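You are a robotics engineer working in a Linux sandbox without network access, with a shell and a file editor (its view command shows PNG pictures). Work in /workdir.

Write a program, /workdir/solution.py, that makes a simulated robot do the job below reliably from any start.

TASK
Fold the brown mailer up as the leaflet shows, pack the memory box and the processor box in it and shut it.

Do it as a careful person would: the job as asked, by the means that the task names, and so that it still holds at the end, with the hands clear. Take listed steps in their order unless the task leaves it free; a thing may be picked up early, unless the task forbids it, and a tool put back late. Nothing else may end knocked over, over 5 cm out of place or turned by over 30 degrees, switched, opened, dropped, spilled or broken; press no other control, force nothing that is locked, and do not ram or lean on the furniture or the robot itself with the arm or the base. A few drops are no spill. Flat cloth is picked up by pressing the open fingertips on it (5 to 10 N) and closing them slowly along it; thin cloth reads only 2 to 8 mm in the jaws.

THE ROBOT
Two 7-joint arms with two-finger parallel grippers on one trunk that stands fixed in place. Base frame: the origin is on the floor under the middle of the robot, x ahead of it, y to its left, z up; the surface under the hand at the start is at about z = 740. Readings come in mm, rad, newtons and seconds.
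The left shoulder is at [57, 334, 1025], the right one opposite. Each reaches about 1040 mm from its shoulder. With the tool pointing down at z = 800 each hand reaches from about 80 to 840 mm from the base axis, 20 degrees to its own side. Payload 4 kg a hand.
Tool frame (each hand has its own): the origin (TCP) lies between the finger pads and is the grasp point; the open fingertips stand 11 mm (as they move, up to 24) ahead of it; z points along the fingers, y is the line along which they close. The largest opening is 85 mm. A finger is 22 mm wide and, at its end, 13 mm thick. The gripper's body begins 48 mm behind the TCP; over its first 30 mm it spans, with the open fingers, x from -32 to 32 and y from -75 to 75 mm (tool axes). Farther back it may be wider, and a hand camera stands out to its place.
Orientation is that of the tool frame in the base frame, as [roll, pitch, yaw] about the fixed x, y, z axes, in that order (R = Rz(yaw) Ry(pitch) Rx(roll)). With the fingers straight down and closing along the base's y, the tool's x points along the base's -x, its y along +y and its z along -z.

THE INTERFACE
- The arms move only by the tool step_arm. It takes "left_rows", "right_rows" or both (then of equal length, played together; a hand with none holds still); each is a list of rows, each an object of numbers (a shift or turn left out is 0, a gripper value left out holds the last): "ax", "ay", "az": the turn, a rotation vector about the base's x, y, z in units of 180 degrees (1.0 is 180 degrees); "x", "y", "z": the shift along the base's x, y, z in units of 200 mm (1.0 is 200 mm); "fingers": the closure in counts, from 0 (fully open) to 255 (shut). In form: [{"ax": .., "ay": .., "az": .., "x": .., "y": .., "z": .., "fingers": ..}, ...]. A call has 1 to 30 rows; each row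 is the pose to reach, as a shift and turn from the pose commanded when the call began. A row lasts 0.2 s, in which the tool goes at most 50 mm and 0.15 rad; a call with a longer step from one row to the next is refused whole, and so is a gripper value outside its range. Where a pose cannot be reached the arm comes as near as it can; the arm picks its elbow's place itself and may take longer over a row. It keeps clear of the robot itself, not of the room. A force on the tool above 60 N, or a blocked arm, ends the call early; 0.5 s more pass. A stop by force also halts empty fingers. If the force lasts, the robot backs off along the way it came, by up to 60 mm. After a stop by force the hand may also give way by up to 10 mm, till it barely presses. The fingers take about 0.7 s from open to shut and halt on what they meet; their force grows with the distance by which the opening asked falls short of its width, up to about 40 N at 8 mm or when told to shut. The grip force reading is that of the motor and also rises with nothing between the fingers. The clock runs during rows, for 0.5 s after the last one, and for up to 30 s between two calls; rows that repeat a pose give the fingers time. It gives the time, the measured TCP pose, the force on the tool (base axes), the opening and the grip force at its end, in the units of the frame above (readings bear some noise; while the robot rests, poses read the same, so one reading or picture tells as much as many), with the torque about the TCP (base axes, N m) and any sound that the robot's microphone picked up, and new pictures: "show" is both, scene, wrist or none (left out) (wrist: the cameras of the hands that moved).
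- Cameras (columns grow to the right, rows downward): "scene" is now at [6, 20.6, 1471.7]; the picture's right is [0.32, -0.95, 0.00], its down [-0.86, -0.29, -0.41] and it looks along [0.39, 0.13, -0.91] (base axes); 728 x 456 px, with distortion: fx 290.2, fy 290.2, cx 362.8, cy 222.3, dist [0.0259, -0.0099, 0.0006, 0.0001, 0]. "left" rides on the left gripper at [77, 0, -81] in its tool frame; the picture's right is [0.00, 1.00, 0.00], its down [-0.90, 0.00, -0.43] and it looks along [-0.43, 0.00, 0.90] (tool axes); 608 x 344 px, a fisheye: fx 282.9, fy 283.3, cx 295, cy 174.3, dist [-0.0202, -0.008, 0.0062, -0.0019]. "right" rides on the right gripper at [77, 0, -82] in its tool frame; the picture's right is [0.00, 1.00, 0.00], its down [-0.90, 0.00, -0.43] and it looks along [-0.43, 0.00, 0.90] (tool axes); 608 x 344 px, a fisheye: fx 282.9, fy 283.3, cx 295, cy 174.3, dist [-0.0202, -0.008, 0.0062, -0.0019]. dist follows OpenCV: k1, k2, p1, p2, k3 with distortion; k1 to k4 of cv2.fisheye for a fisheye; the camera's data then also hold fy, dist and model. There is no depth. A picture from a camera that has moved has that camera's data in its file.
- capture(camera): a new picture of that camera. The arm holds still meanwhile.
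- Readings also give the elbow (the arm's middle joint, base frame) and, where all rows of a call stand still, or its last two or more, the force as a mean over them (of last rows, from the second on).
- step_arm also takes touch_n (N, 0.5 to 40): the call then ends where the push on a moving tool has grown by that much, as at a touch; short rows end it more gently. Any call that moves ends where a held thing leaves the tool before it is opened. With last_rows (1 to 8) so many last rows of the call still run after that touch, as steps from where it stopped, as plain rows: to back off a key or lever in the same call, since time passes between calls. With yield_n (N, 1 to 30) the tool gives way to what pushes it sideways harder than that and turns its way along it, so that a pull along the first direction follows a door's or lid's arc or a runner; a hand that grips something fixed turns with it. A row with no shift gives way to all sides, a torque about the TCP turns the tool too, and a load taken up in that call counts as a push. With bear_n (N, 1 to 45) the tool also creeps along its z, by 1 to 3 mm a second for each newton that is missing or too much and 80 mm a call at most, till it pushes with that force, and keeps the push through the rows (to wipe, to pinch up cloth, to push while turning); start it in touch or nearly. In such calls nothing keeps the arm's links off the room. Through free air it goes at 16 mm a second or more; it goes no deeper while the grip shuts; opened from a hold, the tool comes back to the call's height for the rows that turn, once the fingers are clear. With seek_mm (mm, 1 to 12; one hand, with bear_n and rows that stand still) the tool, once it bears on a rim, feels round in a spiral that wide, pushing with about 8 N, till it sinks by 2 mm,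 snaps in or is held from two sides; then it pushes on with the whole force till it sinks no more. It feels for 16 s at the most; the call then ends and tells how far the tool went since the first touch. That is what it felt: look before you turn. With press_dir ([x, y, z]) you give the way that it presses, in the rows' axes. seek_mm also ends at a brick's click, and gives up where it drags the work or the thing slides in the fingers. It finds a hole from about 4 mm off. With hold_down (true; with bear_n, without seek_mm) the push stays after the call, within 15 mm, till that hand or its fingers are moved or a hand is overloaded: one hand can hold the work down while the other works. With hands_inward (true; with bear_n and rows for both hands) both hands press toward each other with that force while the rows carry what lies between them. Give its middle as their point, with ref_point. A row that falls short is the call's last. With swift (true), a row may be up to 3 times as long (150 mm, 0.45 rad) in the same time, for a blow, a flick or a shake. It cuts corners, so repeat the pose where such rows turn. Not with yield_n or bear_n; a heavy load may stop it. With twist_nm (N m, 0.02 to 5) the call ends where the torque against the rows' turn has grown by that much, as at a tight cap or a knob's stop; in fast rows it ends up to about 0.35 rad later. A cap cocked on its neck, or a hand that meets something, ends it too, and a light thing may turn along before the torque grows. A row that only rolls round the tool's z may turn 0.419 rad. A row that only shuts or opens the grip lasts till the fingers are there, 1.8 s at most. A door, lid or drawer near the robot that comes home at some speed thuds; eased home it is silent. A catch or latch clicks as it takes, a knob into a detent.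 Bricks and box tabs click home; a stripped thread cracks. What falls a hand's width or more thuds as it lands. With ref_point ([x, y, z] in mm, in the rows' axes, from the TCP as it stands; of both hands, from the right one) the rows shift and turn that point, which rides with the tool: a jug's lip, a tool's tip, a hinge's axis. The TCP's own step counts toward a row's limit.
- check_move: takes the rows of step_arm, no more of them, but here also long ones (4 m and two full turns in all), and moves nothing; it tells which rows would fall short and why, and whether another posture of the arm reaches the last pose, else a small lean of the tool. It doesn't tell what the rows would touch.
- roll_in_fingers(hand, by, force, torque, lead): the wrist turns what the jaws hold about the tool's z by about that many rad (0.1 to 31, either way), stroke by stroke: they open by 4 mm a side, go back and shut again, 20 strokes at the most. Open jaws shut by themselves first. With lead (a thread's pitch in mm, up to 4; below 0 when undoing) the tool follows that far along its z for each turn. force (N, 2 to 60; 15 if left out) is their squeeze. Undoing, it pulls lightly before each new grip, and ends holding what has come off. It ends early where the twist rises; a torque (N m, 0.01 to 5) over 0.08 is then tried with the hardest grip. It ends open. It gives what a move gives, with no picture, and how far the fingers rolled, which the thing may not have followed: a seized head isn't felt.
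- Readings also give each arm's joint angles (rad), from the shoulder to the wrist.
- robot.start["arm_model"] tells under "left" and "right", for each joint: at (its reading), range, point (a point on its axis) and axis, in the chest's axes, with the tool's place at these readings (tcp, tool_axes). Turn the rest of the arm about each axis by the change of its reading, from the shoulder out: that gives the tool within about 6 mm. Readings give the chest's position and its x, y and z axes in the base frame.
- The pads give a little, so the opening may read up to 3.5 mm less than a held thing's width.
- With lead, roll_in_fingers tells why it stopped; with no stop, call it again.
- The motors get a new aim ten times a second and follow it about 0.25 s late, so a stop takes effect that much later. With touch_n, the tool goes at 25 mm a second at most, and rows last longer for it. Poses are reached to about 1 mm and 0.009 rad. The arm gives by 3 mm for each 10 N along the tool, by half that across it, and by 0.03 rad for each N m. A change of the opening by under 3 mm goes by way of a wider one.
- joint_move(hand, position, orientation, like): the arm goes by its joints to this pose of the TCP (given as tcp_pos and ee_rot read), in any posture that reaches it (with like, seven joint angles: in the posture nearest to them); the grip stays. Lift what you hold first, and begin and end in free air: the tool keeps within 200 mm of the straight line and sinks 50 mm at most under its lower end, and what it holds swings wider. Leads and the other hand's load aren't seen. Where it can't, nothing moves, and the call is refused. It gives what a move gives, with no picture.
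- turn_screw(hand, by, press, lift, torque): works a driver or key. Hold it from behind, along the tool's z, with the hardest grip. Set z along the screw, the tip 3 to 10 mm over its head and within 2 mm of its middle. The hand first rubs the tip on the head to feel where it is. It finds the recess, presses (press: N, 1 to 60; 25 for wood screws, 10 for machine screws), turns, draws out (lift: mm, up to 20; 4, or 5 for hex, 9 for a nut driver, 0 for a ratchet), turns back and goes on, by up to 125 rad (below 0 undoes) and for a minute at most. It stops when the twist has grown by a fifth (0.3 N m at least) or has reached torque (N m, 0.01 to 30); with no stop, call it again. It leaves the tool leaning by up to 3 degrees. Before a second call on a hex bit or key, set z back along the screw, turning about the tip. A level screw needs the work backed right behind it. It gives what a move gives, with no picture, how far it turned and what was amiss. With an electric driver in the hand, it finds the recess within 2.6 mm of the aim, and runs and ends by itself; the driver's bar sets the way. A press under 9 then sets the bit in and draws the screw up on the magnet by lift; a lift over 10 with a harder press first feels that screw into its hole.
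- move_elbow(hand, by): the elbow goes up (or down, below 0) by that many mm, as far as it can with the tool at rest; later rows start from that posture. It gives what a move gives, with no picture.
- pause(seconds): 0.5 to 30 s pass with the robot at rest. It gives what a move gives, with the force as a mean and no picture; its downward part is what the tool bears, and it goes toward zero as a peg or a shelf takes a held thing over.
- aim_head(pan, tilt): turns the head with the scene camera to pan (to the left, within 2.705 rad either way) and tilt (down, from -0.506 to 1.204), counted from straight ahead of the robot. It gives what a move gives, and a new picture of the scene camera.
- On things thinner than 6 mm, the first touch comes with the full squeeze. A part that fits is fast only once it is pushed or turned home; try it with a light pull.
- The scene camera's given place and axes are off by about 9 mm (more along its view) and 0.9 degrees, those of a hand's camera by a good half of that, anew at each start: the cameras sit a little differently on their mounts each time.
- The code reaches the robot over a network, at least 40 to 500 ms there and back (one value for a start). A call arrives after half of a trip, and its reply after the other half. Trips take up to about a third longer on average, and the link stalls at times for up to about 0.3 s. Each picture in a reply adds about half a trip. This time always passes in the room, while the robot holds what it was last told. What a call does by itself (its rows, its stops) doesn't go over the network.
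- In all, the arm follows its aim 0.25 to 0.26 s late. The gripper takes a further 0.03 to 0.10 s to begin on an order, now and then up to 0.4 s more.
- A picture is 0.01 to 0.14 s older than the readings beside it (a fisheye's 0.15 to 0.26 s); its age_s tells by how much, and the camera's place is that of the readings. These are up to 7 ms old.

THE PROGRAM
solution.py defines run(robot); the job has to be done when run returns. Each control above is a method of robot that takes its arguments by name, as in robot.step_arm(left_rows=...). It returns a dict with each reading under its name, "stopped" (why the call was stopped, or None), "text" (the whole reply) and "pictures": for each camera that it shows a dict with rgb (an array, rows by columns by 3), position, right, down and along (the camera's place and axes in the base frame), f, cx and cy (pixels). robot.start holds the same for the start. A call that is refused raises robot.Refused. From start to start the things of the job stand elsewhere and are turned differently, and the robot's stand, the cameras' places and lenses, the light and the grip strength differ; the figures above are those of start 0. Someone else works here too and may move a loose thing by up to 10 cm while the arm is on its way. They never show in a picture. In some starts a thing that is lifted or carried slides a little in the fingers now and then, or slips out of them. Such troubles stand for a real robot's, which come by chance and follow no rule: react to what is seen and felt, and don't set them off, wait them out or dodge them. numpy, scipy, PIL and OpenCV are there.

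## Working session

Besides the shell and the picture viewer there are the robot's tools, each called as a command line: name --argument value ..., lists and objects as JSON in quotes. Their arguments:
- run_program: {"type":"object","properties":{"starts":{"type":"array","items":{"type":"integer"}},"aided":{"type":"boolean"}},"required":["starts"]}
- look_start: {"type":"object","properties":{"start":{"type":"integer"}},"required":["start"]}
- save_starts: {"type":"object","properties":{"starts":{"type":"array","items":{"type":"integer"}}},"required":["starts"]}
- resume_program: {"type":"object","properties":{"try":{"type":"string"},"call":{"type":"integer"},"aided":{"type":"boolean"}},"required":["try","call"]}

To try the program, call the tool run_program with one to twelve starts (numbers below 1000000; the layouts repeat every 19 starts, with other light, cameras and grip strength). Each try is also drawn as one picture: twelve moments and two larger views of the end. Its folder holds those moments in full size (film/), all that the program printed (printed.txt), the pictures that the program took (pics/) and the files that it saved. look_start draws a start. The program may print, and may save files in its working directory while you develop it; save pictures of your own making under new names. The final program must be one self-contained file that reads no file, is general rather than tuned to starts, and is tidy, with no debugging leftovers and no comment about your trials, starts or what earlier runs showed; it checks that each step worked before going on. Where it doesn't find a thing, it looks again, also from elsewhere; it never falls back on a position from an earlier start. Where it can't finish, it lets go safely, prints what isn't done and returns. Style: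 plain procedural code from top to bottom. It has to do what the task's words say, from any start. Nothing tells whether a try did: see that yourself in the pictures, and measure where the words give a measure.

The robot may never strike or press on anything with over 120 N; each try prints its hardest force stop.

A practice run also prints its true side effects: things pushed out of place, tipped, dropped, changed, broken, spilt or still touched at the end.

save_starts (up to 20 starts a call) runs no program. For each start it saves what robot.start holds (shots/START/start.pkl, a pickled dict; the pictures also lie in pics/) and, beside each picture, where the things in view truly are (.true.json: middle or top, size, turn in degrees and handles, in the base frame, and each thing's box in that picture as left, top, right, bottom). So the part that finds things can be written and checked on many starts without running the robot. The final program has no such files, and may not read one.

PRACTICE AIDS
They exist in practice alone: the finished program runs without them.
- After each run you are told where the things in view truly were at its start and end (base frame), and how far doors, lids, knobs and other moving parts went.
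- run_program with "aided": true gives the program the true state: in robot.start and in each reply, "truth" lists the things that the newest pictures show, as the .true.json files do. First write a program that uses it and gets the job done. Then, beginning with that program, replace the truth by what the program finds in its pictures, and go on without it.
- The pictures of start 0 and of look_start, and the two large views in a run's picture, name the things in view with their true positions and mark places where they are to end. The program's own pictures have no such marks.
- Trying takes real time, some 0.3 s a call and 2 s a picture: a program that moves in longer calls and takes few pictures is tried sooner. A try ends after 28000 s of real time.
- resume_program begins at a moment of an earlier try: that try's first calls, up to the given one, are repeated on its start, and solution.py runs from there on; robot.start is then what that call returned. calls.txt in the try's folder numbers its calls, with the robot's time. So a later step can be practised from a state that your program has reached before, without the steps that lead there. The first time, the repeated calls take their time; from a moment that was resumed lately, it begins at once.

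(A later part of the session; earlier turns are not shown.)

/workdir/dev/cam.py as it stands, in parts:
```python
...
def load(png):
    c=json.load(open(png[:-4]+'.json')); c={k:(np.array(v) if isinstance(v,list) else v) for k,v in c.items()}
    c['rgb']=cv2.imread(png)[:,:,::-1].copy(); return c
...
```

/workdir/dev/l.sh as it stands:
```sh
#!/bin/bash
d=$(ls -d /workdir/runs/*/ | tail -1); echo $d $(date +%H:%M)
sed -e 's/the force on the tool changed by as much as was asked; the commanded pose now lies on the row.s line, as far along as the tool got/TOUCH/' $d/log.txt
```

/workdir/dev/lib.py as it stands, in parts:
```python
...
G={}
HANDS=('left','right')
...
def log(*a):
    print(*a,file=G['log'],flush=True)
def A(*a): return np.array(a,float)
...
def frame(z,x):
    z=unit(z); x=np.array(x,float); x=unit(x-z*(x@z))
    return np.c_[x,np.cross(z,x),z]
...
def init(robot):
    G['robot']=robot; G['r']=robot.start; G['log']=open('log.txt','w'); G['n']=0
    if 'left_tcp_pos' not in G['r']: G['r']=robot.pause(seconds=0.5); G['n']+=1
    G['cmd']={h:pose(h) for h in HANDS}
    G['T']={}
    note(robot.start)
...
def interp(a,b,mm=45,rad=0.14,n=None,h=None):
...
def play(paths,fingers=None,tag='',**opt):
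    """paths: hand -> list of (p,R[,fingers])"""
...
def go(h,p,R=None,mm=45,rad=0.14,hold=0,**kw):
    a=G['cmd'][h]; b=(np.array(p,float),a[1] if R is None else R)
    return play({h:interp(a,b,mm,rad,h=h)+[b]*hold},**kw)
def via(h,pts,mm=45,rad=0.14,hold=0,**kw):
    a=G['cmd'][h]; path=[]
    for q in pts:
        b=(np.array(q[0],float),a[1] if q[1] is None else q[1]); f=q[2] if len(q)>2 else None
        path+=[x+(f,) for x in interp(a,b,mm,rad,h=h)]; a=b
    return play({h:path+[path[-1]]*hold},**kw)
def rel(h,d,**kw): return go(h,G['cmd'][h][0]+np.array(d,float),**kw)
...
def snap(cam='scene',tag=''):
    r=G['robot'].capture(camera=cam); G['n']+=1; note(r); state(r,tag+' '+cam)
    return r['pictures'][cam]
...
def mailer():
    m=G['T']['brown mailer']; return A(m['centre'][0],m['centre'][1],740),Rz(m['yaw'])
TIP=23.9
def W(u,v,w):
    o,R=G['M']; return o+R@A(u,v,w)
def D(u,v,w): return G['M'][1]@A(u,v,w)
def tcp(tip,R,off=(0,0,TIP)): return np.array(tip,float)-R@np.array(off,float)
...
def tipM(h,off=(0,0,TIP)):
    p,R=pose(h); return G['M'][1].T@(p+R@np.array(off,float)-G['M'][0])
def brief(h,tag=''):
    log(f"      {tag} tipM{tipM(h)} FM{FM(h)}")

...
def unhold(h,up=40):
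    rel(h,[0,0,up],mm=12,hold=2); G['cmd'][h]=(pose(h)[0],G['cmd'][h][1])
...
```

```bash
cd /workdir; ls runs/002_start0/pics runs/003_start0/pics; ls pics; python3 - <<'E'
import json
for s in range(19):
    T=json.load(open(f'shots/{s}/pics/000_scene.true.json'))['things']
    d={t['name']:t for t in T}
    def f(n): 
        t=d.get(n); return (t['centre'],t['yaw'],t['tilt']) if t else None
    print(s,f('brown mailer'),f('memory box'),f('processor box'),f('rubber stamp'))
E
```

```text
runs/002_start0/pics:
000_left.json
000_left.png
000_right.json
000_right.png
000_scene.json
000_scene.png
002_right.json
002_right.png
004_right.json
004_right.png
007_right.json
007_right.png
009_right.json
009_right.png
011_right.json
011_right.png
014_right.json
014_right.png
016_right.json
016_right.png
017_scene.json
017_scene.png

runs/003_start0/pics:
000_left.json
000_left.png
000_right.json
000_right.png
000_scene.json
000_scene.png
0 ([383.0, -87.0, 741.0], -55.0, 0) ([308.0, 270.0, 748.0], -96.0, 0) ([418.0, 173.0, 748.0], 90.0, 0) ([635.0, 265.0, 779.0], -100.0, 0)
1 ([359.0, -205.0, 741.0], -64.0, 0) ([288.0, 150.0, 748.0], -11.0, 0) ([358.0, 28.0, 748.0], -179.0, 0) ([635.0, 115.0, 779.0], -100.0, 0)
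2 ([535.0, -241.0, 741.0], -107.0, 0) ([461.0, 62.0, 748.0], -97.0, 0) ([625.0, -34.0, 750.0], -143.0, 2) None
3 ([448.0, -145.0, 741.0], 166.0, 0) ([324.0, 71.0, 748.0], 5.0, 0) ([430.0, 112.0, 748.0], 155.0, 0) ([685.0, 115.0, 779.0], -100.0, 0)
4 ([385.0, -75.0, 741.0], -95.0, 0) ([566.0, 289.0, 748.0], 109.0, 0) ([592.0, 172.0, 748.0], -65.0, 0) None
5 ([529.0, -91.0, 741.0], 83.0, 0) ([392.0, 112.0, 748.0], 77.0, 0) ([517.0, 202.0, 748.0], -149.0, 0) None
6 ([384.0, -249.0, 741.0], -125.0, 0) ([255.0, 42.0, 748.0], 73.0, 0) ([402.0, 45.0, 748.0], 69.0, 0) None
7 ([443.0, -113.0, 741.0], 139.0, 0) ([333.0, 119.0, 748.0], -119.0, 0) ([467.0, 187.0, 748.0], 117.0, 0) ([685.0, 165.0, 779.0], -100.0, 0)
8 ([446.0, -120.0, 741.0], -99.0, 0) ([403.0, 151.0, 748.0], -76.0, 0) ([508.0, 126.0, 748.0], -171.0, 0) None
9 ([337.0, -268.0, 741.0], -103.0, 0) ([503.0, 16.0, 748.0], 3.0, 0) ([515.0, -78.0, 748.0], -76.0, 0) None
10 ([455.0, -89.0, 741.0], 176.0, 0) ([321.0, 141.0, 748.0], -135.0, 0) ([457.0, 129.0, 748.0], -18.0, 0) ([635.0, 115.0, 779.0], -100.0, 0)
11 ([285.0, -116.0, 741.0], -95.0, 0) ([345.0, 102.0, 750.0], -9.0, 3) ([459.0, 1.0, 750.0], -113.0, 3) ([635.0, 115.0, 779.0], -100.0, 0)
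12 ([556.0, 42.0, 741.0], 146.0, 0) ([464.0, 270.0, 748.0], -144.0, 0) ([616.0, 245.0, 748.0], 124.0, 0) None
13 ([407.0, -89.0, 741.0], -58.0, 0) ([374.0, 217.0, 748.0], -75.0, 0) ([492.0, 137.0, 750.0], 166.0, 2) ([635.0, 265.0, 779.0], -100.0, 0)
14 ([419.0, -226.0, 741.0], 167.0, 0) ([270.0, -8.0, 748.0], -85.0, 0) ([511.0, -61.0, 748.0], 59.0, 0) None
15 ([457.0, -1.0, 741.0], -124.0, 0) ([620.0, 89.0, 750.0], -144.0, 1) ([463.0, 165.0, 750.0], -8.0, 3) None
16 ([388.0, -261.0, 741.0], -54.0, 0) ([309.0, 65.0, 748.0], 50.0, 0) ([424.0, 52.0, 748.0], -98.0, 0) None
17 ([462.0, -250.0, 741.0], -20.0, 0) ([344.0, 38.0, 748.0], -71.0, 0) ([556.0, 68.0, 748.0], 128.0, 0) None
18 ([567.0, -51.0, 741.0], -25.0, 0) ([432.0, 186.0, 748.0], 150.0, 0) ([430.0, 279.0, 748.0], -81.0, 0) None
```

```bash
cd /workdir; python3 dev/m.py -r 002 -c 2 -s 1.3 right
```

```text
['002_right.png', '004_right.png', '007_right.png', '009_right.png', '011_right.png', '014_right.png', '016_right.png'] (1580, 1788)
```

View /workdir/tmp/a.png

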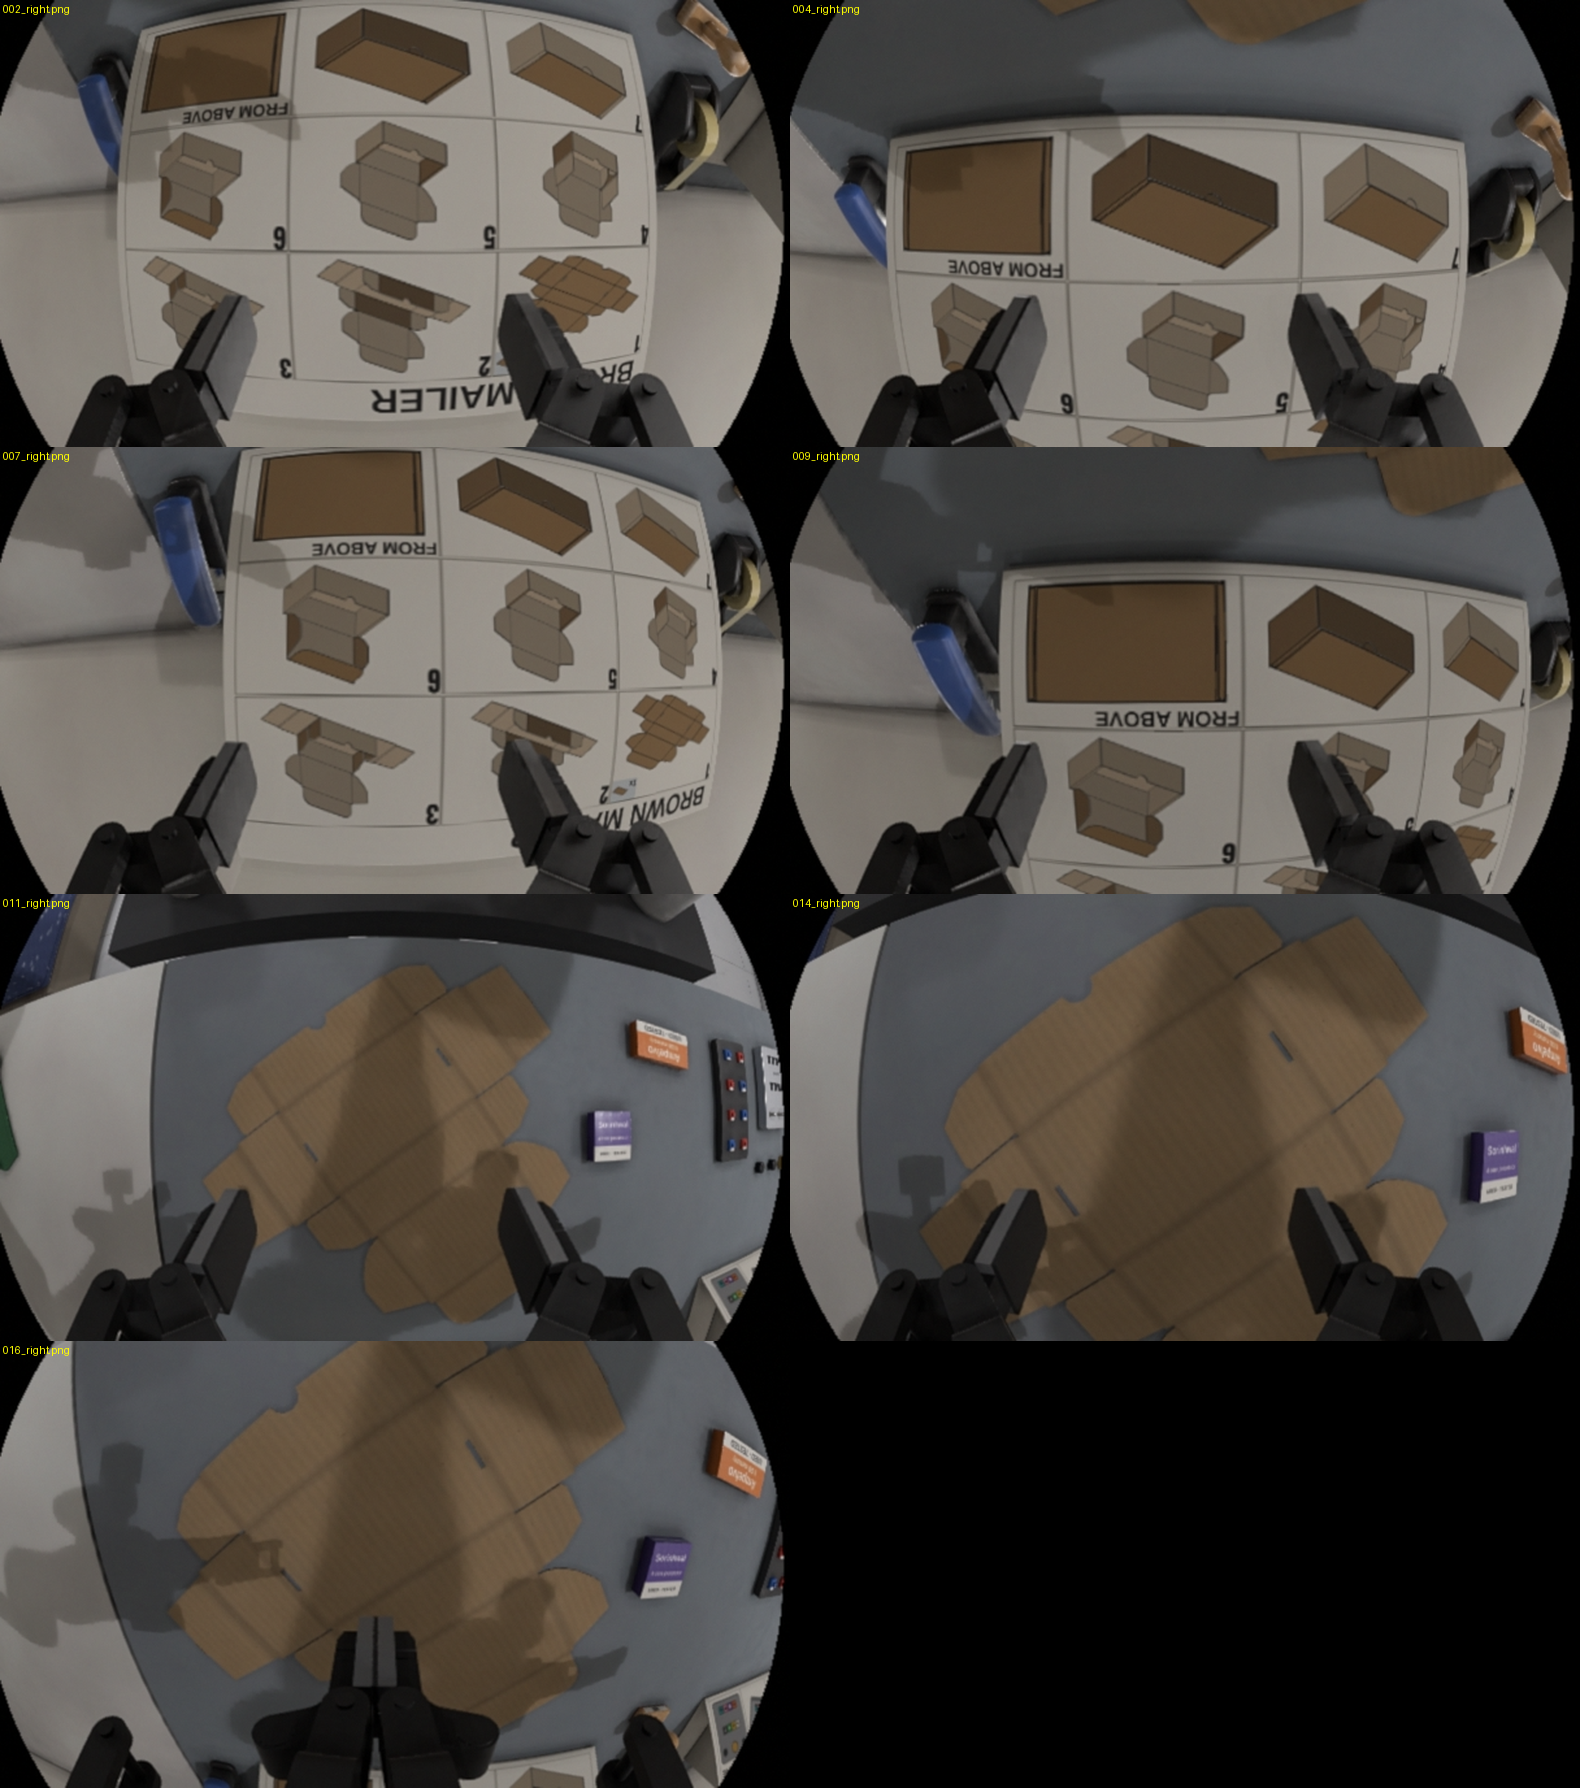

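```bash
cd /workdir; cat > dev/steps.py <<'E'
from lib import *
S=lambda d: np.sin(np.radians(d))
C=lambda d: np.cos(np.radians(d))
def press(h,p,R,N=25,fingers=255,tip=TIP):
    go(h,tcp(p+A(0,0,9),R,(0,0,tip)),R,fingers=fingers,hold=1)
    play({h:[G['cmd'][h]]*8},bear_n=N,hold_down=True,press_dir=[0,0,-1],tag='hold')
def lift(h,edge,n,L,top,R,off=11,Fn=6,rows=14):
    n=A(n[0],n[1],0); e=A(edge[0],edge[1],0)
    go(h,tcp(W(*(e-n*(off+6)+A(0,0,6))),R),R,fingers=255,hold=1)
    rel(h,[0,0,-12],mm=2,touch_n=2,tag='table'); brief(h)
    play({h:[G['cmd'][h]]*8},bear_n=Fn,press_dir=list(D(*n)),tag='edge'); brief(h)
    p0=G['cmd'][h][0]
    path=[(p0+D(*(n*L*(1-C(x))+A(0,0,L*S(x)))),R) for x in top*np.linspace(0,1,rows+1)[1:]**1.5]
    play({h:path},bear_n=Fn,press_dir=list(D(*n)),tag='arc'); brief(h)
def sweep(h,pts,mm=10,hold=2,**kw):
    """pts: (u,v,w,R,off[,fingers]) of a tool point"""
    return via(h,[(tcp(W(*q[:3]),q[3],q[4]),q[3])+tuple(q[5:]) for q in pts],mm=mm,hold=hold,**kw)
E
cat > solution.py <<'E'
import sys; sys.path.insert(0,'/workdir/dev')
from steps import *
def run(robot):
    init(robot); G['M']=mailer()
    h,o='left','right'; U=35
    R=frame([0,0,-1],D(0,-1,0))
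    Ro=frame(D(0,-0.45,-1),D(0,1,0))
    play({h:interp(G['cmd'][h],(tcp(W(U,-125,150),R),R),h=h),o:interp(G['cmd'][o],(tcp(W(U,38,150),Ro),Ro),h=o)},fingers=255)
    press(o,W(U,38,7),Ro)
    lift(h,(U,-106.3),(0,1),55,48,R); snap('left')
    f=(-11,0,TIP)
    sweep(h,[(U,-72,40,R,f),(U-30,-51,38,R,f)]); snap('left')
    sweep(h,[(U-60,-51+42*S(a),1+42*C(a),R,f) for a in (25,45,55,62)],mm=5,hold=3); brief(h); snap('left')
    sweep(h,[(U-60,-51+42*S(a),1+44*C(a),R,f) for a in (45,20,-15)]+[(U-60,-75,80,R,f)],mm=15); snap('left')
    unhold(o,80); snap('scene')
E
```

```text
(no output)
```

run_program --starts '[10]' --aided true

```text
start 10: the program ran to its end; ended at 34 s after 17 calls; force stops 0; side effects: none; picture: runs/016_start10/film.png
truly, at the start (base frame, mm): brown mailer middle [455.0, -89.0, 741.0], turned 176.0 degrees; memory box middle [321.0, 141.0, 748.0], turned -135.0 degrees; brown mailer inside top [454.0, -93.0, 742.0], turned 176.0 degrees; processor box middle [457.0, 129.0, 748.0], turned -18.0 degrees; key switch middle [439.0, 274.0, 756.0], turned -90.0 degrees; key switch middle [439.0, 316.0, 756.0], turned -90.0 degrees; small knob middle [483.0, 402.0, 748.0], turned -90.0 degrees; key switch middle [395.0, 274.0, 756.0], turned -90.0 degrees; key switch middle [395.0, 316.0, 756.0], turned -90.0 degrees; rubber stamp middle [635.0, 115.0, 779.0], turned -100.0 degrees; leaflet middle [737.0, 460.0, 873.0], turned -90.0 degrees; switch holder middle [373.0, 295.0, 747.0], turned -90.0 degrees; small knob middle [483.0, 460.0, 748.0], turned -90.0 degrees; brown mailer lid middle [444.0, -245.0, 741.0], turned to -0.0 degrees (shut 90.0, open 0.0); key switch middle [351.0, 274.0, 756.0], turned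 -90.0 degrees; key switch middle [351.0, 316.0, 756.0], turned -90.0 degrees
truly, at the end (base frame, mm): brown mailer middle [455.0, -89.0, 741.0], turned 176.0 degrees; memory box middle [321.0, 141.0, 748.0], turned -135.0 degrees; brown mailer inside top [455.0, -93.0, 742.0], turned 176.0 degrees; processor box middle [457.0, 129.0, 748.0], turned -18.0 degrees; brown mailer front wall middle [460.0, -11.0, 746.0], turned to 9.5 degrees (shut 90.0, open 0.0); brown mailer back wall middle [450.0, -168.0, 741.0], turned to 0.0 degrees (shut 90.0, open 0.0); brown mailer right back ear middle [345.0, -159.0, 741.0], turned to 0.1 degrees (shut 90.0, open 0.0); brown mailer left front ear middle [566.0, -19.0, 745.0], turned to -0.0 degrees (shut 90.0, open 0.0); brown mailer right outer wall middle [341.0, -81.0, 741.0], turned to 0.1 degrees (shut 90.0, open 0.0); brown mailer lid middle [445.0, -245.0, 741.0], turned to 0.2 degrees (shut 90.0, open 0.0); brown mailer right wall top middle [311.0, -79.0, 741.0], turned to -0.0 degrees (shut 90.0, open 0.0); brown mailer right lid wing middle [347.0, -240.0, 741.0], turned to -0.0 degrees (shut 90.0, open 0.0); brown mailer left outer wall middle [569.0, -96.0, 741.0], turned to 0.2 degrees (shut 90.0, open 0.0); brown mailer right front ear middle [355.0, -5.0, 745.0], turned to 0.0 degrees (shut 90.0, open 0.0); brown mailer left back ear middle [555.0, -173.0, 741.0], turned to 0.0 degrees (shut 90.0, open 0.0); brown mailer right inner wall middle [282.0, -77.0, 741.0], turned to -0.0 degrees (shut 90.0, open 0.0)
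truly, parts that move: brown mailer lid turns from 90 (shut) to 0 (open) degrees: -0 at the start, -0 to 0.2 on the way, 0.2 at the end; brown mailer back wall turns from 90 (shut) to 0 (open) degrees: -0 at the start, -0 to 0.2 on the way, 0 at the end; brown mailer right back ear turns from 90 (shut) to 0 (open) degrees: 0 at the start, 0 to 0.1 on the way, 0.1 at the end; brown mailer front wall turns from 90 (shut) to 0 (open) degrees: 0 at the start, -0.1 to 9.5 on the way, 9.5 at the end; brown mailer right lid wing turns from 90 (shut) to 0 (open) degrees: 0 at the start, 0 to 0 on the way, -0 at the end; brown mailer left back ear turns from 90 (shut) to 0 (open) degrees: 0 at the start, 0 to 0 on the way, 0 at the end; brown mailer left lid wing turns from 90 (shut) to 0 (open) degrees: 0 at the start, 0 to 0 on the way, -0 at the end; brown mailer tuck flap turns from 90 (shut) to 0 (open) degrees: -0 at the start, -0 to -0 on the way, -0 at the end
```

```bash
cd /workdir; dev/l.sh; python3 dev/m.py -c 3 -s 0.8 _
```

```text
/workdir/runs/016_start10/ 09:35
[1] 5.5  L p[477.3 134.3 936.1] e[-0.5 -0.4 -0.8] a[-0.1 -0.1  0.2] F[-0.4  0.1 -0.4] g0.1 R p[ 440.9 -184.3  961.8] e[-0.4 -0.2  0.6] a[ 0.  -0.1 -0.1] F[-0.7  0.1 -0.3] g0.0 
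[2] 9.3  L p[429.   37.7 913.8] e[ 0.2 -0.4 -0.1] a[-0.  -0.1  0. ] F[-0.3  0.2  0.4] g0.1 R p[ 416.5 -133.6  912.3] e[-0.3  0.6  0.5] a[-0.3  0.2  0.1] F[-0.1  0.9  0. ] g0.0 
[3] 10.8  R p[ 418.3 -136.1  777.5] e[ 1.5 -1.9 -0.3] a[-0.2 -0.1 -0.1] F[-0.5  0.   0.3] g0.0 
[4] 13.0 hold R p[ 418.3 -135.7  767.7] e[0. 0. 0.] a[0. 0. 0.] F[-2.6 -2.5 25.2] g0.0 
[5] 14.6  L p[426.3  33.3 768.9] e[-2.4 -3.1 -1. ] a[ 0.   0.  -0.1] F[0.3 0.9 0.1] g0.1 
[6] 16.4 table L p[427.6  35.1 764. ] e[-1.1 -1.3  0. ] a[-0.  -0.1 -0.1] F[ 0.2 -0.8  1. ] g0.1 stopped in row 6 (left hand): TOUCH
       tipM[  36.  -121.9    0.1] FM[-0.3  0.8  1. ]
[7] 18.6 edge L p[427.9  31.  763.9] e[0. 0. 0.] a[0. 0. 0.] F[-0.3  6.7  1.3] g0.1 
       tipM[  35.4 -118.     0. ] FM[ 0.8 -6.7  1.3]
[8] 22.0 arc L p[427.2  14.8 804.4] e[0. 0. 0.] a[0. 0. 0.] F[-0.6  0.2 -0.5] g0.1 
       tipM[  35.  -101.4   40.5] FM[ 0.6 -0.2 -0.5]
[9] SEEN  left: ([455.0, -89.0, 741.0], 176.0, 0) F=10 B=0 Lid=0 Lfe=-0 Lbe=0 Low=0 Rfe=0 Rbe=0 Row=0 Rwt=-0 Riw=-0 Rwg=-0
[10] 24.4  L p[454.1 -27.2 802.2] e[-0.2 -0.4  0.3] a[ 0.   0.  -0.1] F[ 0.2 -0.5 -0.2] g0.1 
[11] SEEN  left: ([455.0, -89.0, 741.0], 176.0, 0) F=10 B=0 Lid=0 Lfe=-0 Lbe=0 Low=0 Rfe=0 Rbe=0 Row=0 Rwt=-0 Riw=-0 Rwg=-0
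[12] 28.6  L p[481.9 -65.7 785.7] e[0.2 0.2 1.1] a[ 0.   0.  -0.1] F[-0.1 -0.5 -0.6] g0.1 
       tipM[-25.2 -25.1  21.8] FM[ 0.1  0.5 -0.6]
[13] SEEN  left: ([455.0, -89.0, 741.0], 176.0, 0) F=10 B=0 Lid=0 Lfe=-0 Lbe=0 Low=0 Lwt=-0 Rfe=0 Rbe=0 Row=0 Rwt=-0 Rwg=-0
[14] 31.4  L p[485.9  -5.5 844.2] e[-0.  -0.5  0.3] a[ 0.   0.  -0.1] F[ 0.1 -0.7 -0.1] g0.1 
[15] SEEN  left: ([455.0, -89.0, 741.0], 176.0, 0) F=10 B=0 Lid=0 Lfe=-0 Lbe=0 Low=0 Rfe=0 Rbe=0 Row=0 Rwt=-0 Riw=-0 Rwg=-0
[16] 34.0  R p[ 418.6 -136.6  835.4] e[  0.3  -0.9 -12.3] a[-0.1  0.2 -0.2] F[0.  0.6 0.7] g0.0 
[17] SEEN  scene: ([455.0, -89.0, 741.0], 176.0, 0) F=10 B=0 Lid=0 Lfe=-0 Lbe=0 Low=0 Rfe=0 Rbe=0 Row=0 Rwt=-0 Riw=-0 Rwg=-0
['013_left.png', '015_left.png', '018_left.png', '020_left.png', '023_scene.png'] (1746, 728)
```

```bash
cd /workdir; cat > dev/steps.py <<'E'
from lib import *
S=lambda d: np.sin(np.radians(d))
C=lambda d: np.cos(np.radians(d))
def both(**k):
    n=max(len(interp(G['cmd'][h],q,h=h)) for h,q in k.items() if h in HANDS)
    return play({h:interp(G['cmd'][h],q,n=n,h=h) for h,q in k.items() if h in HANDS},fingers=k.get('fingers'))
def press(h,p,R,N=30,fingers=255,tip=TIP):
    go(h,tcp(p+A(0,0,9),R,(0,0,tip)),R,fingers=fingers,hold=1)
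    play({h:[G['cmd'][h]]*8},bear_n=N,hold_down=True,press_dir=[0,0,-1],tag='hold')
def lift(h,edge,n,L,R,top=32,Fn=8):
    """first stage; returns hinge point (mailer axes) as felt"""
    n=A(n[0],n[1],0); e=A(edge[0],edge[1],0)
    go(h,tcp(W(*(e-n*(11+8)+A(0,0,5))),R),R,fingers=255,hold=1)
    rel(h,[0,0,-12],mm=2,touch_n=2,tag='table')
    play({h:[G['cmd'][h]]*8},bear_n=Fn,press_dir=list(D(*n)),tag='edge'); brief(h)
    hinge=tipM(h)+n*(11+L-1); hinge[2]=0
    p0=G['cmd'][h][0]; z=0; path=[]
    while z<L*S(top):
        z+=min(3,0.7*np.sqrt(L*L-z*z)/max(z,1)); path.append((p0+A(0,0,z),R))
    play({h:path},bear_n=Fn,press_dir=list(D(*n)),tag='arc'); brief(h)
    return hinge
def sweep(h,pts,mm=10,hold=2,**kw):
    """pts: (point in mailer axes,R,off[,fingers]) of a tool point"""
    return via(h,[(tcp(W(*q[0]),q[1],q[2]),q[1])+tuple(q[3:]) for q in pts],mm=mm,hold=hold,**kw)
def raise_pts(hinge,n,L,R):
    n=A(n[0],n[1],0); f=(-11,0,TIP); Z=A(0,0,1)
    pts=[(hinge-n*(L+6)+Z*L*S(30),R,f),(hinge-n*(L+6)+Z*8,R,f),(hinge-n*(L+3)+Z*2.5,R,f),(hinge-n*(L+1)+Z*2.5,R,f)]
    pts+=[(hinge-n*L*C(a)+Z*(L*S(a)-4),R,f) for a in (9,13,17,21,26,32,38,45,52)]
    return pts
E
cat > solution.py <<'E'
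import sys; sys.path.insert(0,'/workdir/dev')
from steps import *
def run(robot):
    init(robot); G['M']=mailer()
    h,o='left','right'; U=35
    R=frame([0,0,-1],D(0,-1,0))
    Ro=frame(D(0,-0.45,-1),D(0,1,0))
    both(**{h:(tcp(W(U,-125,150),R),R),o:(tcp(W(U,38,150),Ro),Ro)},fingers=255)
    press(o,W(U,38,7),Ro)
    H=lift(h,(U,-106.3),(0,1),55,R); log(H)
    sweep(h,raise_pts(H,(0,1),55,R),hold=0); brief(h); snap('left')
    f=(-11,0,TIP)
    sweep(h,[((U,-72,38),R,f),((U-30,-51,38),R,f)]+[((U-60,-51+42*S(a),1+42*C(a)),R,f) for a in (25,45,55,62)],mm=7,hold=3); brief(h); snap('left')
    sweep(h,[((U-60,-51+42*S(a),1+44*C(a)),R,f) for a in (45,20,-15)]+[((U-60,-75,80),R,f)],mm=15); snap('left')
    unhold(o,80); snap('scene')
E
```

```text
(no output)
```

run_program --starts '[10]' --aided true

```text
start 10: the program ran to its end; ended at 37 s after 16 calls; force stops 0; side effects: none; picture: runs/017_start10/film.png
truly, at the start (base frame, mm): brown mailer middle [455.0, -89.0, 741.0], turned 176.0 degrees; memory box middle [321.0, 141.0, 748.0], turned -135.0 degrees; brown mailer inside top [454.0, -93.0, 742.0], turned 176.0 degrees; processor box middle [457.0, 129.0, 748.0], turned -18.0 degrees; key switch middle [439.0, 274.0, 756.0], turned -90.0 degrees; key switch middle [439.0, 316.0, 756.0], turned -90.0 degrees; small knob middle [483.0, 402.0, 748.0], turned -90.0 degrees; key switch middle [395.0, 274.0, 756.0], turned -90.0 degrees; key switch middle [395.0, 316.0, 756.0], turned -90.0 degrees; rubber stamp middle [635.0, 115.0, 779.0], turned -100.0 degrees; leaflet middle [737.0, 460.0, 873.0], turned -90.0 degrees; switch holder middle [373.0, 295.0, 747.0], turned -90.0 degrees; small knob middle [483.0, 460.0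, 748.0], turned -90.0 degrees; brown mailer lid middle [444.0, -245.0, 741.0], turned to -0.0 degrees (shut 90.0, open 0.0); key switch middle [351.0, 274.0, 756.0], turned -90.0 degrees; key switch middle [351.0, 316.0, 756.0], turned -90.0 degrees
truly, at the end (base frame, mm): brown mailer middle [455.0, -89.0, 741.0], turned 176.0 degrees; memory box middle [321.0, 141.0, 748.0], turned -135.0 degrees; brown mailer inside top [455.0, -93.0, 742.0], turned 176.0 degrees; processor box middle [457.0, 129.0, 748.0], turned -18.0 degrees; brown mailer front wall middle [459.0, -32.0, 768.0], turned to 77.9 degrees (shut 90.0, open 0.0); brown mailer back wall middle [450.0, -168.0, 741.0], turned to 0.1 degrees (shut 90.0, open 0.0); brown mailer left front ear middle [564.0, -36.0, 766.0], turned to -9.7 degrees (shut 90.0, open 0.0); brown mailer right back ear middle [345.0, -159.0, 741.0], turned to 0.1 degrees (shut 90.0, open 0.0); brown mailer right outer wall middle [342.0, -82.0, 741.0], turned to 0.1 degrees (shut 90.0, open 0.0); brown mailer lid middle [445.0, -246.0, 741.0], turned to -0.2 degrees (shut 90.0, open 0.0); brown mailer right front ear middle [354.0, -22.0, 766.0], turned to -9.7 degrees (shut 90.0, open 0.0); brown mailer right wall top middle [311.0, -80.0, 741.0], turned to -0.0 degrees (shut 90.0, open 0.0); brown mailer right lid wing middle [347.0, -240.0, 741.0], turned to 0.0 degrees (shut 90.0, open 0.0); brown mailer left outer wall middle [569.0, -97.0, 741.0], turned to 0.2 degrees (shut 90.0, open 0.0); brown mailer left back ear middle [556.0, -173.0, 741.0], turned to 0.1 degrees (shut 90.0, open 0.0); brown mailer right inner wall middle [282.0, -78.0, 741.0], turned to -0.0 degrees (shut 90.0, open 0.0)
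truly, parts that move: brown mailer lid turns from 90 (shut) to 0 (open) degrees: -0 at the start, -0.2 to -0 on the way, -0.2 at the end; brown mailer back wall turns from 90 (shut) to 0 (open) degrees: -0 at the start, -0 to 2.3 on the way, 0.1 at the end; brown mailer right back ear turns from 90 (shut) to 0 (open) degrees: 0 at the start, 0 to 0.1 on the way, 0.1 at the end; brown mailer right lid wing turns from 90 (shut) to 0 (open) degrees: 0 at the start, 0 to 0 on the way, 0 at the end; brown mailer front wall turns from 90 (shut) to 0 (open) degrees: 0 at the start, -0.1 to 150 on the way, 77.9 at the end; brown mailer left back ear turns from 90 (shut) to 0 (open) degrees: 0 at the start, 0 to 0.1 on the way, 0.1 at the end; brown mailer left lid wing turns from 90 (shut) to 0 (open) degrees: 0 at the start, 0 to 0 on the way, -0 at the end; brown mailer tuck flap turns from 90 (shut) to 0 (open) degrees: -0 at the start, -0 to -0 on the way, -0 at the end
```

```bash
cd /workdir; dev/l.sh; python3 dev/m.py -c 2 -s 0.9 _
```

```text
/workdir/runs/017_start10/ 09:38
[1] 5.5  L p[479.5 138.5 937.8] e[-0.3 -0.  -0.1] a[ 0.   0.1 -0.1] F[-0.4  0.2 -0.3] g0.1 R p[ 440.8 -183.8  962.4] e[-0.5  0.3  1.2] a[0.  0.1 0. ] F[-0.9  0.3 -0.2] g0.0 
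[2] 9.3  L p[428.   37.3 914.1] e[-0.8 -0.8  0.2] a[-0.1 -0.2  0.1] F[-0.5  0.2  0.4] g0.1 R p[ 416.6 -133.7  912.2] e[-0.2  0.5  0.4] a[-0.1 -0.2 -0.1] F[-0.3  0.9  0. ] g0.0 
[3] 10.7  R p[ 418.5 -135.8  777.5] e[ 1.7 -1.6 -0.3] a[-0.   0.2  0.1] F[0.5 0.2 0.8] g0.0 
[4] 12.9 hold R p[ 418.9 -135.6  767.6] e[0. 0. 0.] a[0. 0. 0.] F[-3.5 -2.1 29.5] g0.0 
[5] 14.6  L p[425.7  35.  768.3] e[-3.1 -3.4 -0.6] a[ 0.   0.  -0.1] F[-0.3 -0.4  0.5] g0.1 
[6] 16.3 table L p[427.6  36.7 764. ] e[-1.2 -1.7  0. ] a[ 0.   0.  -0.1] F[-0.1 -0.2 -0.6] g0.1 stopped in row 5 (left hand): TOUCH
[7] 18.5 edge L p[427.1  30.9 763.9] e[0. 0. 0.] a[0. 0. 0.] F[-0.4  7.3  1.8] g0.1 
       tipM[  36.2 -117.9    0. ] FM[ 0.9 -7.3  1.8]
[8] 21.9 arc L p[426.9  25.5 792.1] e[0. 0. 0.] a[0. 0. 0.] F[-1.2  6.3  0.5] g0.1 
       tipM[  36.1 -112.3   28.2] FM[ 1.6 -6.2  0.5]
[ 36.2 -52.9   0. ]
[9] 25.6  L p[425.9  10.5 806. ] e[ 0.2 -0.6  2.8] a[-0.4 -0.1  0.3] F[-0.2  7.4  4.5] g0.1 
       tipM[ 35.9 -97.1  42.1] FM[ 0.7 -7.4  4.5]
[10] SEEN  left: ([455.0, -89.0, 741.0], 176.0, 0) F=52 B=0 Lid=0 Lfe=-0 Lbe=0 Low=0 Rfe=0 Rbe=0 Row=0 Rwt=-0 Riw=-0 Rwg=-0
[11] 31.0  L p[482.8 -68.  788.6] e[ 1.1 -2.1  4. ] a[-0.6 -0.2  0.3] F[-0.5  4.5  6. ] g0.1 
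       tipM[-26.4 -22.6  24.7] FM[ 0.8 -4.5  6. ]
[12] SEEN  left: ([455.0, -89.0, 741.0], 176.0, 0) F=150 B=0 Lid=-0 Lfe=-27 Lbe=0 Low=0 Lwt=-0 Rfe=-27 Rbe=0 Row=0 Rwt=-0 Rwg=0
[13] 33.8  L p[485.6 -11.3 844.9] e[-0.3 -6.3  1. ] a[-0.7 -0.   0.2] F[-0.2 -0.1  0.1] g0.1 
[14] SEEN  left: ([455.0, -89.0, 741.0], 176.0, 0) F=78 B=0 Lid=-0 Lfe=-10 Lbe=0 Low=0 Rfe=-10 Rbe=0 Row=0 Rwt=-0 Riw=-0 Rwg=0
[15] 36.4  R p[ 418.4 -136.8  833.4] e[ -0.5  -1.2 -14.2] a[-0.2  0.2 -0.3] F[ 0.1  0.2 -0.2] g0.0 
[16] SEEN  scene: ([455.0, -89.0, 741.0], 176.0, 0) F=78 B=0 Lid=-0 Lfe=-10 Lbe=0 Low=0 Rfe=-10 Rbe=0 Row=0 Rwt=-0 Riw=-0 Rwg=0
['014_left.png', '017_left.png', '019_left.png', '022_scene.png'] (1310, 820)
```

```bash
cd /workdir; cat > solution.py <<'E'
import sys; sys.path.insert(0,'/workdir/dev')
from steps import *
def run(robot):
    init(robot); G['M']=mailer()
    h,o='right','left'; U=0
    R=frame([0,0,-1],D(0,1,0))
    Ro=frame(D(0,0.3,-1),D(1,0,0))
    rel(o,[0,0,80]); rel(h,[0,-100,80])
    both(**{h:(tcp(W(U,275,120),R),R),o:(tcp(W(U,120,120),Ro),Ro)},fingers=255)
    press(o,W(U,120,6),Ro)
    H=lift(h,(U,256.6),(0,-1),50,R); log(H)
    f=(-11,0,TIP)
    sweep(h,raise_pts(H,(0,-1),50,R)+[(H+A(0,20,34),R,f),(H+A(0,7,32),R,f),(H+A(0,55,25),R,f)],hold=0); brief(h); snap('right')
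    Ro=frame([0,0,-1],D(1,0,0))
    via(o,[(G['cmd'][o][0]+A(0,0,60),None),(tcp(W(172,0,50),Ro),Ro,85)])
    press(o,W(172,0,2),Ro,fingers=85,tip=19)
    def at(r,a,lean=30): return ((U,51+r*C(a),r*S(a)),frame(D(0,-S(lean),-C(lean)),D(0,1,0)),f)
    sweep(h,[at(200,5),at(186,5),at(182,15),at(178,25)],mm=12); snap('scene')
    sweep(h,[at(170,38),at(160,50)],mm=14); snap('scene')
    sweep(h,[at(120,65),at(45,75)],mm=16); snap('scene')
    sweep(h,[at(44,100,20),at(43,120,10),at(42,135,0),at(42,147,0)],mm=7); snap('scene'); brief(h)
    sweep(h,[at(44,130,0),at(45,105,10),at(48,75,20),at(90,35,20),at(190,50,0)],mm=18); snap('scene')
E
```

```text
(no output)
```

resume_program --try "017_start10" --call 16 --aided true

```text
start 10: the program ran to its end; ended at 88 s after 25 calls; force stops 1, the hardest at 60 N; side effects: mailer right inner is still touched; picture: runs/018_start10/film.png
truly, at the start (base frame, mm): brown mailer middle [455.0, -89.0, 741.0], turned 176.0 degrees; memory box middle [321.0, 141.0, 748.0], turned -135.0 degrees; brown mailer inside top [454.0, -93.0, 742.0], turned 176.0 degrees; processor box middle [457.0, 129.0, 748.0], turned -18.0 degrees; key switch middle [439.0, 274.0, 756.0], turned -90.0 degrees; key switch middle [439.0, 316.0, 756.0], turned -90.0 degrees; small knob middle [483.0, 402.0, 748.0], turned -90.0 degrees; key switch middle [395.0, 274.0, 756.0], turned -90.0 degrees; key switch middle [395.0, 316.0, 756.0], turned -90.0 degrees; rubber stamp middle [635.0, 115.0, 779.0], turned -100.0 degrees; leaflet middle [737.0, 460.0, 873.0], turned -90.0 degrees; switch holder middle [373.0, 295.0, 747.0], turned -90.0 degrees; small knob middle [483.0, 460.0, 748.0], turned -90.0 degrees;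 brown mailer lid middle [444.0, -245.0, 741.0], turned to -0.0 degrees (shut 90.0, open 0.0); key switch middle [351.0, 274.0, 756.0], turned -90.0 degrees; key switch middle [351.0, 316.0, 756.0], turned -90.0 degrees
truly, at the end (base frame, mm): brown mailer middle [456.0, -89.0, 741.0], turned 176.0 degrees; memory box middle [321.0, 141.0, 748.0], turned -135.0 degrees; brown mailer inside top [455.0, -93.0, 742.0], turned 176.0 degrees; processor box middle [457.0, 129.0, 748.0], turned -18.0 degrees; brown mailer right inner wall middle [282.0, -77.0, 741.0], turned to 1.1 degrees (shut 90.0, open 0.0); brown mailer right wall top middle [312.0, -79.0, 741.0], turned to -1.0 degrees (shut 90.0, open 0.0); brown mailer right outer wall middle [342.0, -81.0, 741.0], turned to -0.0 degrees (shut 90.0, open 0.0); brown mailer right front ear middle [355.0, -21.0, 766.0], turned to -9.1 degrees (shut 90.0, open 0.0); brown mailer right back ear middle [345.0, -158.0, 748.0], turned to 0.3 degrees (shut 90.0, open 0.0); brown mailer tuck flap middle [451.0, -165.0, 874.0], turned to 22.9 degrees (shut 90.0, open 0.0); brown mailer right lid wing middle [351.0, -179.0, 805.0], turned to -1.3 degrees (shut 90.0, open 0.0); brown mailer lid middle [449.0, -186.0, 804.0], turned to 84.9 degrees (shut 90.0, open 0.0); brown mailer left lid wing middle [547.0, -193.0, 805.0], turned to -1.3 degrees (shut 90.0, open 0.0); brown mailer front wall middle [460.0, -32.0, 768.0], turned to 77.0 degrees (shut 90.0, open 0.0); brown mailer back wall middle [450.0, -167.0, 748.0], turned to 14.1 degrees (shut 90.0, open 0.0); brown mailer left back ear middle [556.0, -172.0, 748.0], turned to 0.3 degrees (shut 90.0, open 0.0)
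truly, parts that move: brown mailer lid turns from 90 (shut) to 0 (open) degrees: -0 at the start, -0.1 to 149.7 on the way, 84.9 at the end; brown mailer back wall turns from 90 (shut) to 0 (open) degrees: -0 at the start, -0.2 to 37.5 on the way, 14.1 at the end; brown mailer right back ear turns from 90 (shut) to 0 (open) degrees: 0 at the start, 0 to 0.3 on the way, 0.3 at the end; brown mailer right lid wing turns from 90 (shut) to 0 (open) degrees: 0 at the start, -9.8 to 0.6 on the way, -1.3 at the end; brown mailer front wall turns from 90 (shut) to 0 (open) degrees: 0 at the start, -0.1 to 149.4 on the way, 77 at the end; brown mailer left back ear turns from 90 (shut) to 0 (open) degrees: 0 at the start, 0 to 0.3 on the way, 0.3 at the end; brown mailer left lid wing turns from 90 (shut) to 0 (open) degrees: 0 at the start, -10 to 0.6 on the way, -1.3 at the end; brown mailer tuck flap turns from 90 (shut) to 0 (open) degrees: -0 at the start, -0 to 50.5 on the way, 22.9 at the end
```

```bash
cd /workdir; dev/l.sh; ls runs/018*/ runs/018*/film
```

```text
/workdir/runs/018_start10/ 09:42
[1] 37.3  L p[485.8 -10.3 925.9] e[-0.4 -0.2  1.7] a[-0.  -0.1  0. ] F[ 0.3  0.8 -0.8] g0.1 
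[2] 38.5  R p[ 420.4 -236.8  914.7] e[ 2.1 -0.1  1.2] a[-0.  -0.1 -0. ] F[ 0.3 -1.2  0.4] g0.0 
[3] 43.8  R p[ 428.7 -310.9  897.6] e[0.1 0.5 1.6] a[0.4 0.  0.1] F[ 1.1 -0.2  0. ] g0.0 L p[ 461.3 -122.2  900.6] e[-1.8  1.   0.8] a[ 0.3 -0.1 -0.3] F[0.2 0.7 0.1] g0.1 
[4] 47.6  R p[ 436.5 -362.8  885.2] e[0.7 0.5 1.3] a[ 0.1  0.2 -0.2] F[-0.4  0.4  0. ] g0.0 L p[ 447.  -201.5  883.9] e[-0.1  0.4  1. ] a[-0.1  0.  -0.3] F[ 0.4  0.  -1.2] g0.1 
[5] 49.1  L p[ 446.5 -199.3  778.6] e[-0.6  2.6  0.7] a[ 0.1 -0.4 -0.1] F[-0.1 -0.2 -0.6] g0.1 
[6] 51.3 hold L p[ 447.6 -199.7  765. ] e[0. 0. 0.] a[0. 0. 0.] F[-5.7 10.6 30.6] g0.1 
[7] 52.7  R p[ 434.8 -364.3  769.6] e[-1.  -0.4  0.7] a[ 0.1 -0.  -0.2] F[-0.2  0.5  0.4] g0.0 
[8] 54.5 table R p[ 437.1 -363.3  764. ] e[1.3 0.6 0. ] a[ 0.1 -0.1 -0.2] F[-0.7  0.3  1.3] g0.0 stopped in row 6 (right hand): TOUCH
[9] 56.7 edge R p[ 436.6 -357.   764.1] e[0. 0. 0.] a[0. 0. 0.] F[-1.2 -8.6 -0.4] g0.0 
       tipM[ -0.4 268.8   0.2] FM[ 0.6  8.7 -0.4]
[10] 60.0 arc R p[ 437.3 -349.   790.7] e[0. 0. 0.] a[0. 0. 0.] F[0.  0.5 0.1] g0.0 
       tipM[ -0.4 260.4  26.8] FM[ 0.  -0.5  0.1]
[ -0.4 208.8   0. ]
[11] 65.4  R p[ 435.5 -363.8  789.5] e[-0.7 -0.7  0.6] a[-0. -0. -0.] F[ 0.5  0.1 -1.2] g0.0 
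       tipM[  0.3 275.5  25.6] FM[-0.5 -0.1 -1.2]
[12] SEEN  right: ([456.0, -90.0, 741.0], 176.0, 0) F=78 B=-0 Lid=0 Tk=30 Lbe=0 Low=0 Lwt=-0 Lwg=1 Rbe=0 Row=0 Rwt=-0 Rwg=1
[13] 67.7  L p[282.7 -73.6 795.2] e[ -0.7   3.4 -18.7] a[0.2 0.4 0.1] F[ 0.9  1.  -0.5] g56.3 
[14] 68.8  L p[282.5 -74.8 761.8] e[0. 0. 0.] a[0. 0. 0.] F[ 0.7 -2.1  1.6] g57.5 stopped in row 2 (left hand): the force on the tool passed its limit at 60 N (the readings are from after the stop); the commanded pose is now the measured one
[15] 71.0 hold L p[282.1 -75.2 759.8] e[0. 0. 0.] a[0. 0. 0.] F[-3.6  4.7 29. ] g61.0 
[16] 74.6  R p[ 438.5 -324.1  831.4] e[-0.2 -1.9  1. ] a[ 0.  -0.1 -0.1] F[-0.8  0.1 -0.4] g0.0 
[17] SEEN  scene: ([456.0, -89.0, 742.0], 176.0, 0) F=77 B=12 Lid=10 Tk=39 Lbe=0 Lwg=1 Rfe=-9 Rbe=0 Row=-1 Rwt=-0 Riw=1 Rwg=0
[18] 77.0  R p[ 442.5 -266.2  879.8] e[-0.3 -2.3  2. ] a[ 0.1 -0.1 -0.1] F[-0.7 -1.4  0.2] g0.0 
[19] SEEN  scene: ([456.0, -89.0, 741.0], 176.0, 0) F=77 B=14 Lid=41 Tk=50 Lbe=0 Lwg=1 Rfe=-9 Rbe=0 Row=-0 Rwt=-1 Riw=1 Rwg=0
[20] 80.0  R p[ 447.2 -174.3  798.2] e[-1.9 -1.4 -0.5] a[ 0.1 -0.1 -0.1] F[ 0.1 -1.1  0. ] g0.0 
[21] SEEN  scene: ([456.0, -89.0, 741.0], 176.0, 0) F=77 B=3 Lid=135 Tk=30 Lbe=0 Lwg=1 Rfe=-9 Rbe=0 Row=-0 Rwt=-1 Riw=1 Rwg=0
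[22] 83.3  R p[ 454.3 -117.8  792.6] e[ 1.2 -2.1  5.8] a[-0.4 -0.  -0.1] F[-1.3 -2.6  8.4] g0.0 
[23] SEEN  scene: ([456.0, -89.0, 741.0], 176.0, 0) F=77 B=37 Lid=150 Tk=16 Lbe=0 Lwg=-10 Rfe=-9 Rbe=0 Row=-0 Rwt=-1 Riw=1 Rwg=-10
       tipM[-1.3 28.9 28.7] FM[1.1 2.7 8.4]
[24] 87.6  R p[ 441.5 -273.9  910.8] e[-0.7 -1.2  1.4] a[-0.  -0.1  0.2] F[ 0.5  1.  -0.1] g0.0 
[25] SEEN  scene: ([456.0, -89.0, 741.0], 176.0, 0) F=77 B=14 Lid=85 Tk=23 Lbe=0 Lwg=-1 Rfe=-9 Rbe=0 Row=-0 Rwt=-1 Riw=1 Rwg=-1
runs/018_start10/:
calls.txt
film
film.png
joints.txt
log.txt
pics
printed.txt
solution.py

runs/018_start10/film:
00_0s.png
01_11s.png
02_16s.png
03_31s.png
04_36s.png
05_49s.png
06_55s.png
07_65s.png
08_75s.png
09_80s.png
10_83s.png
11_88s.png
```

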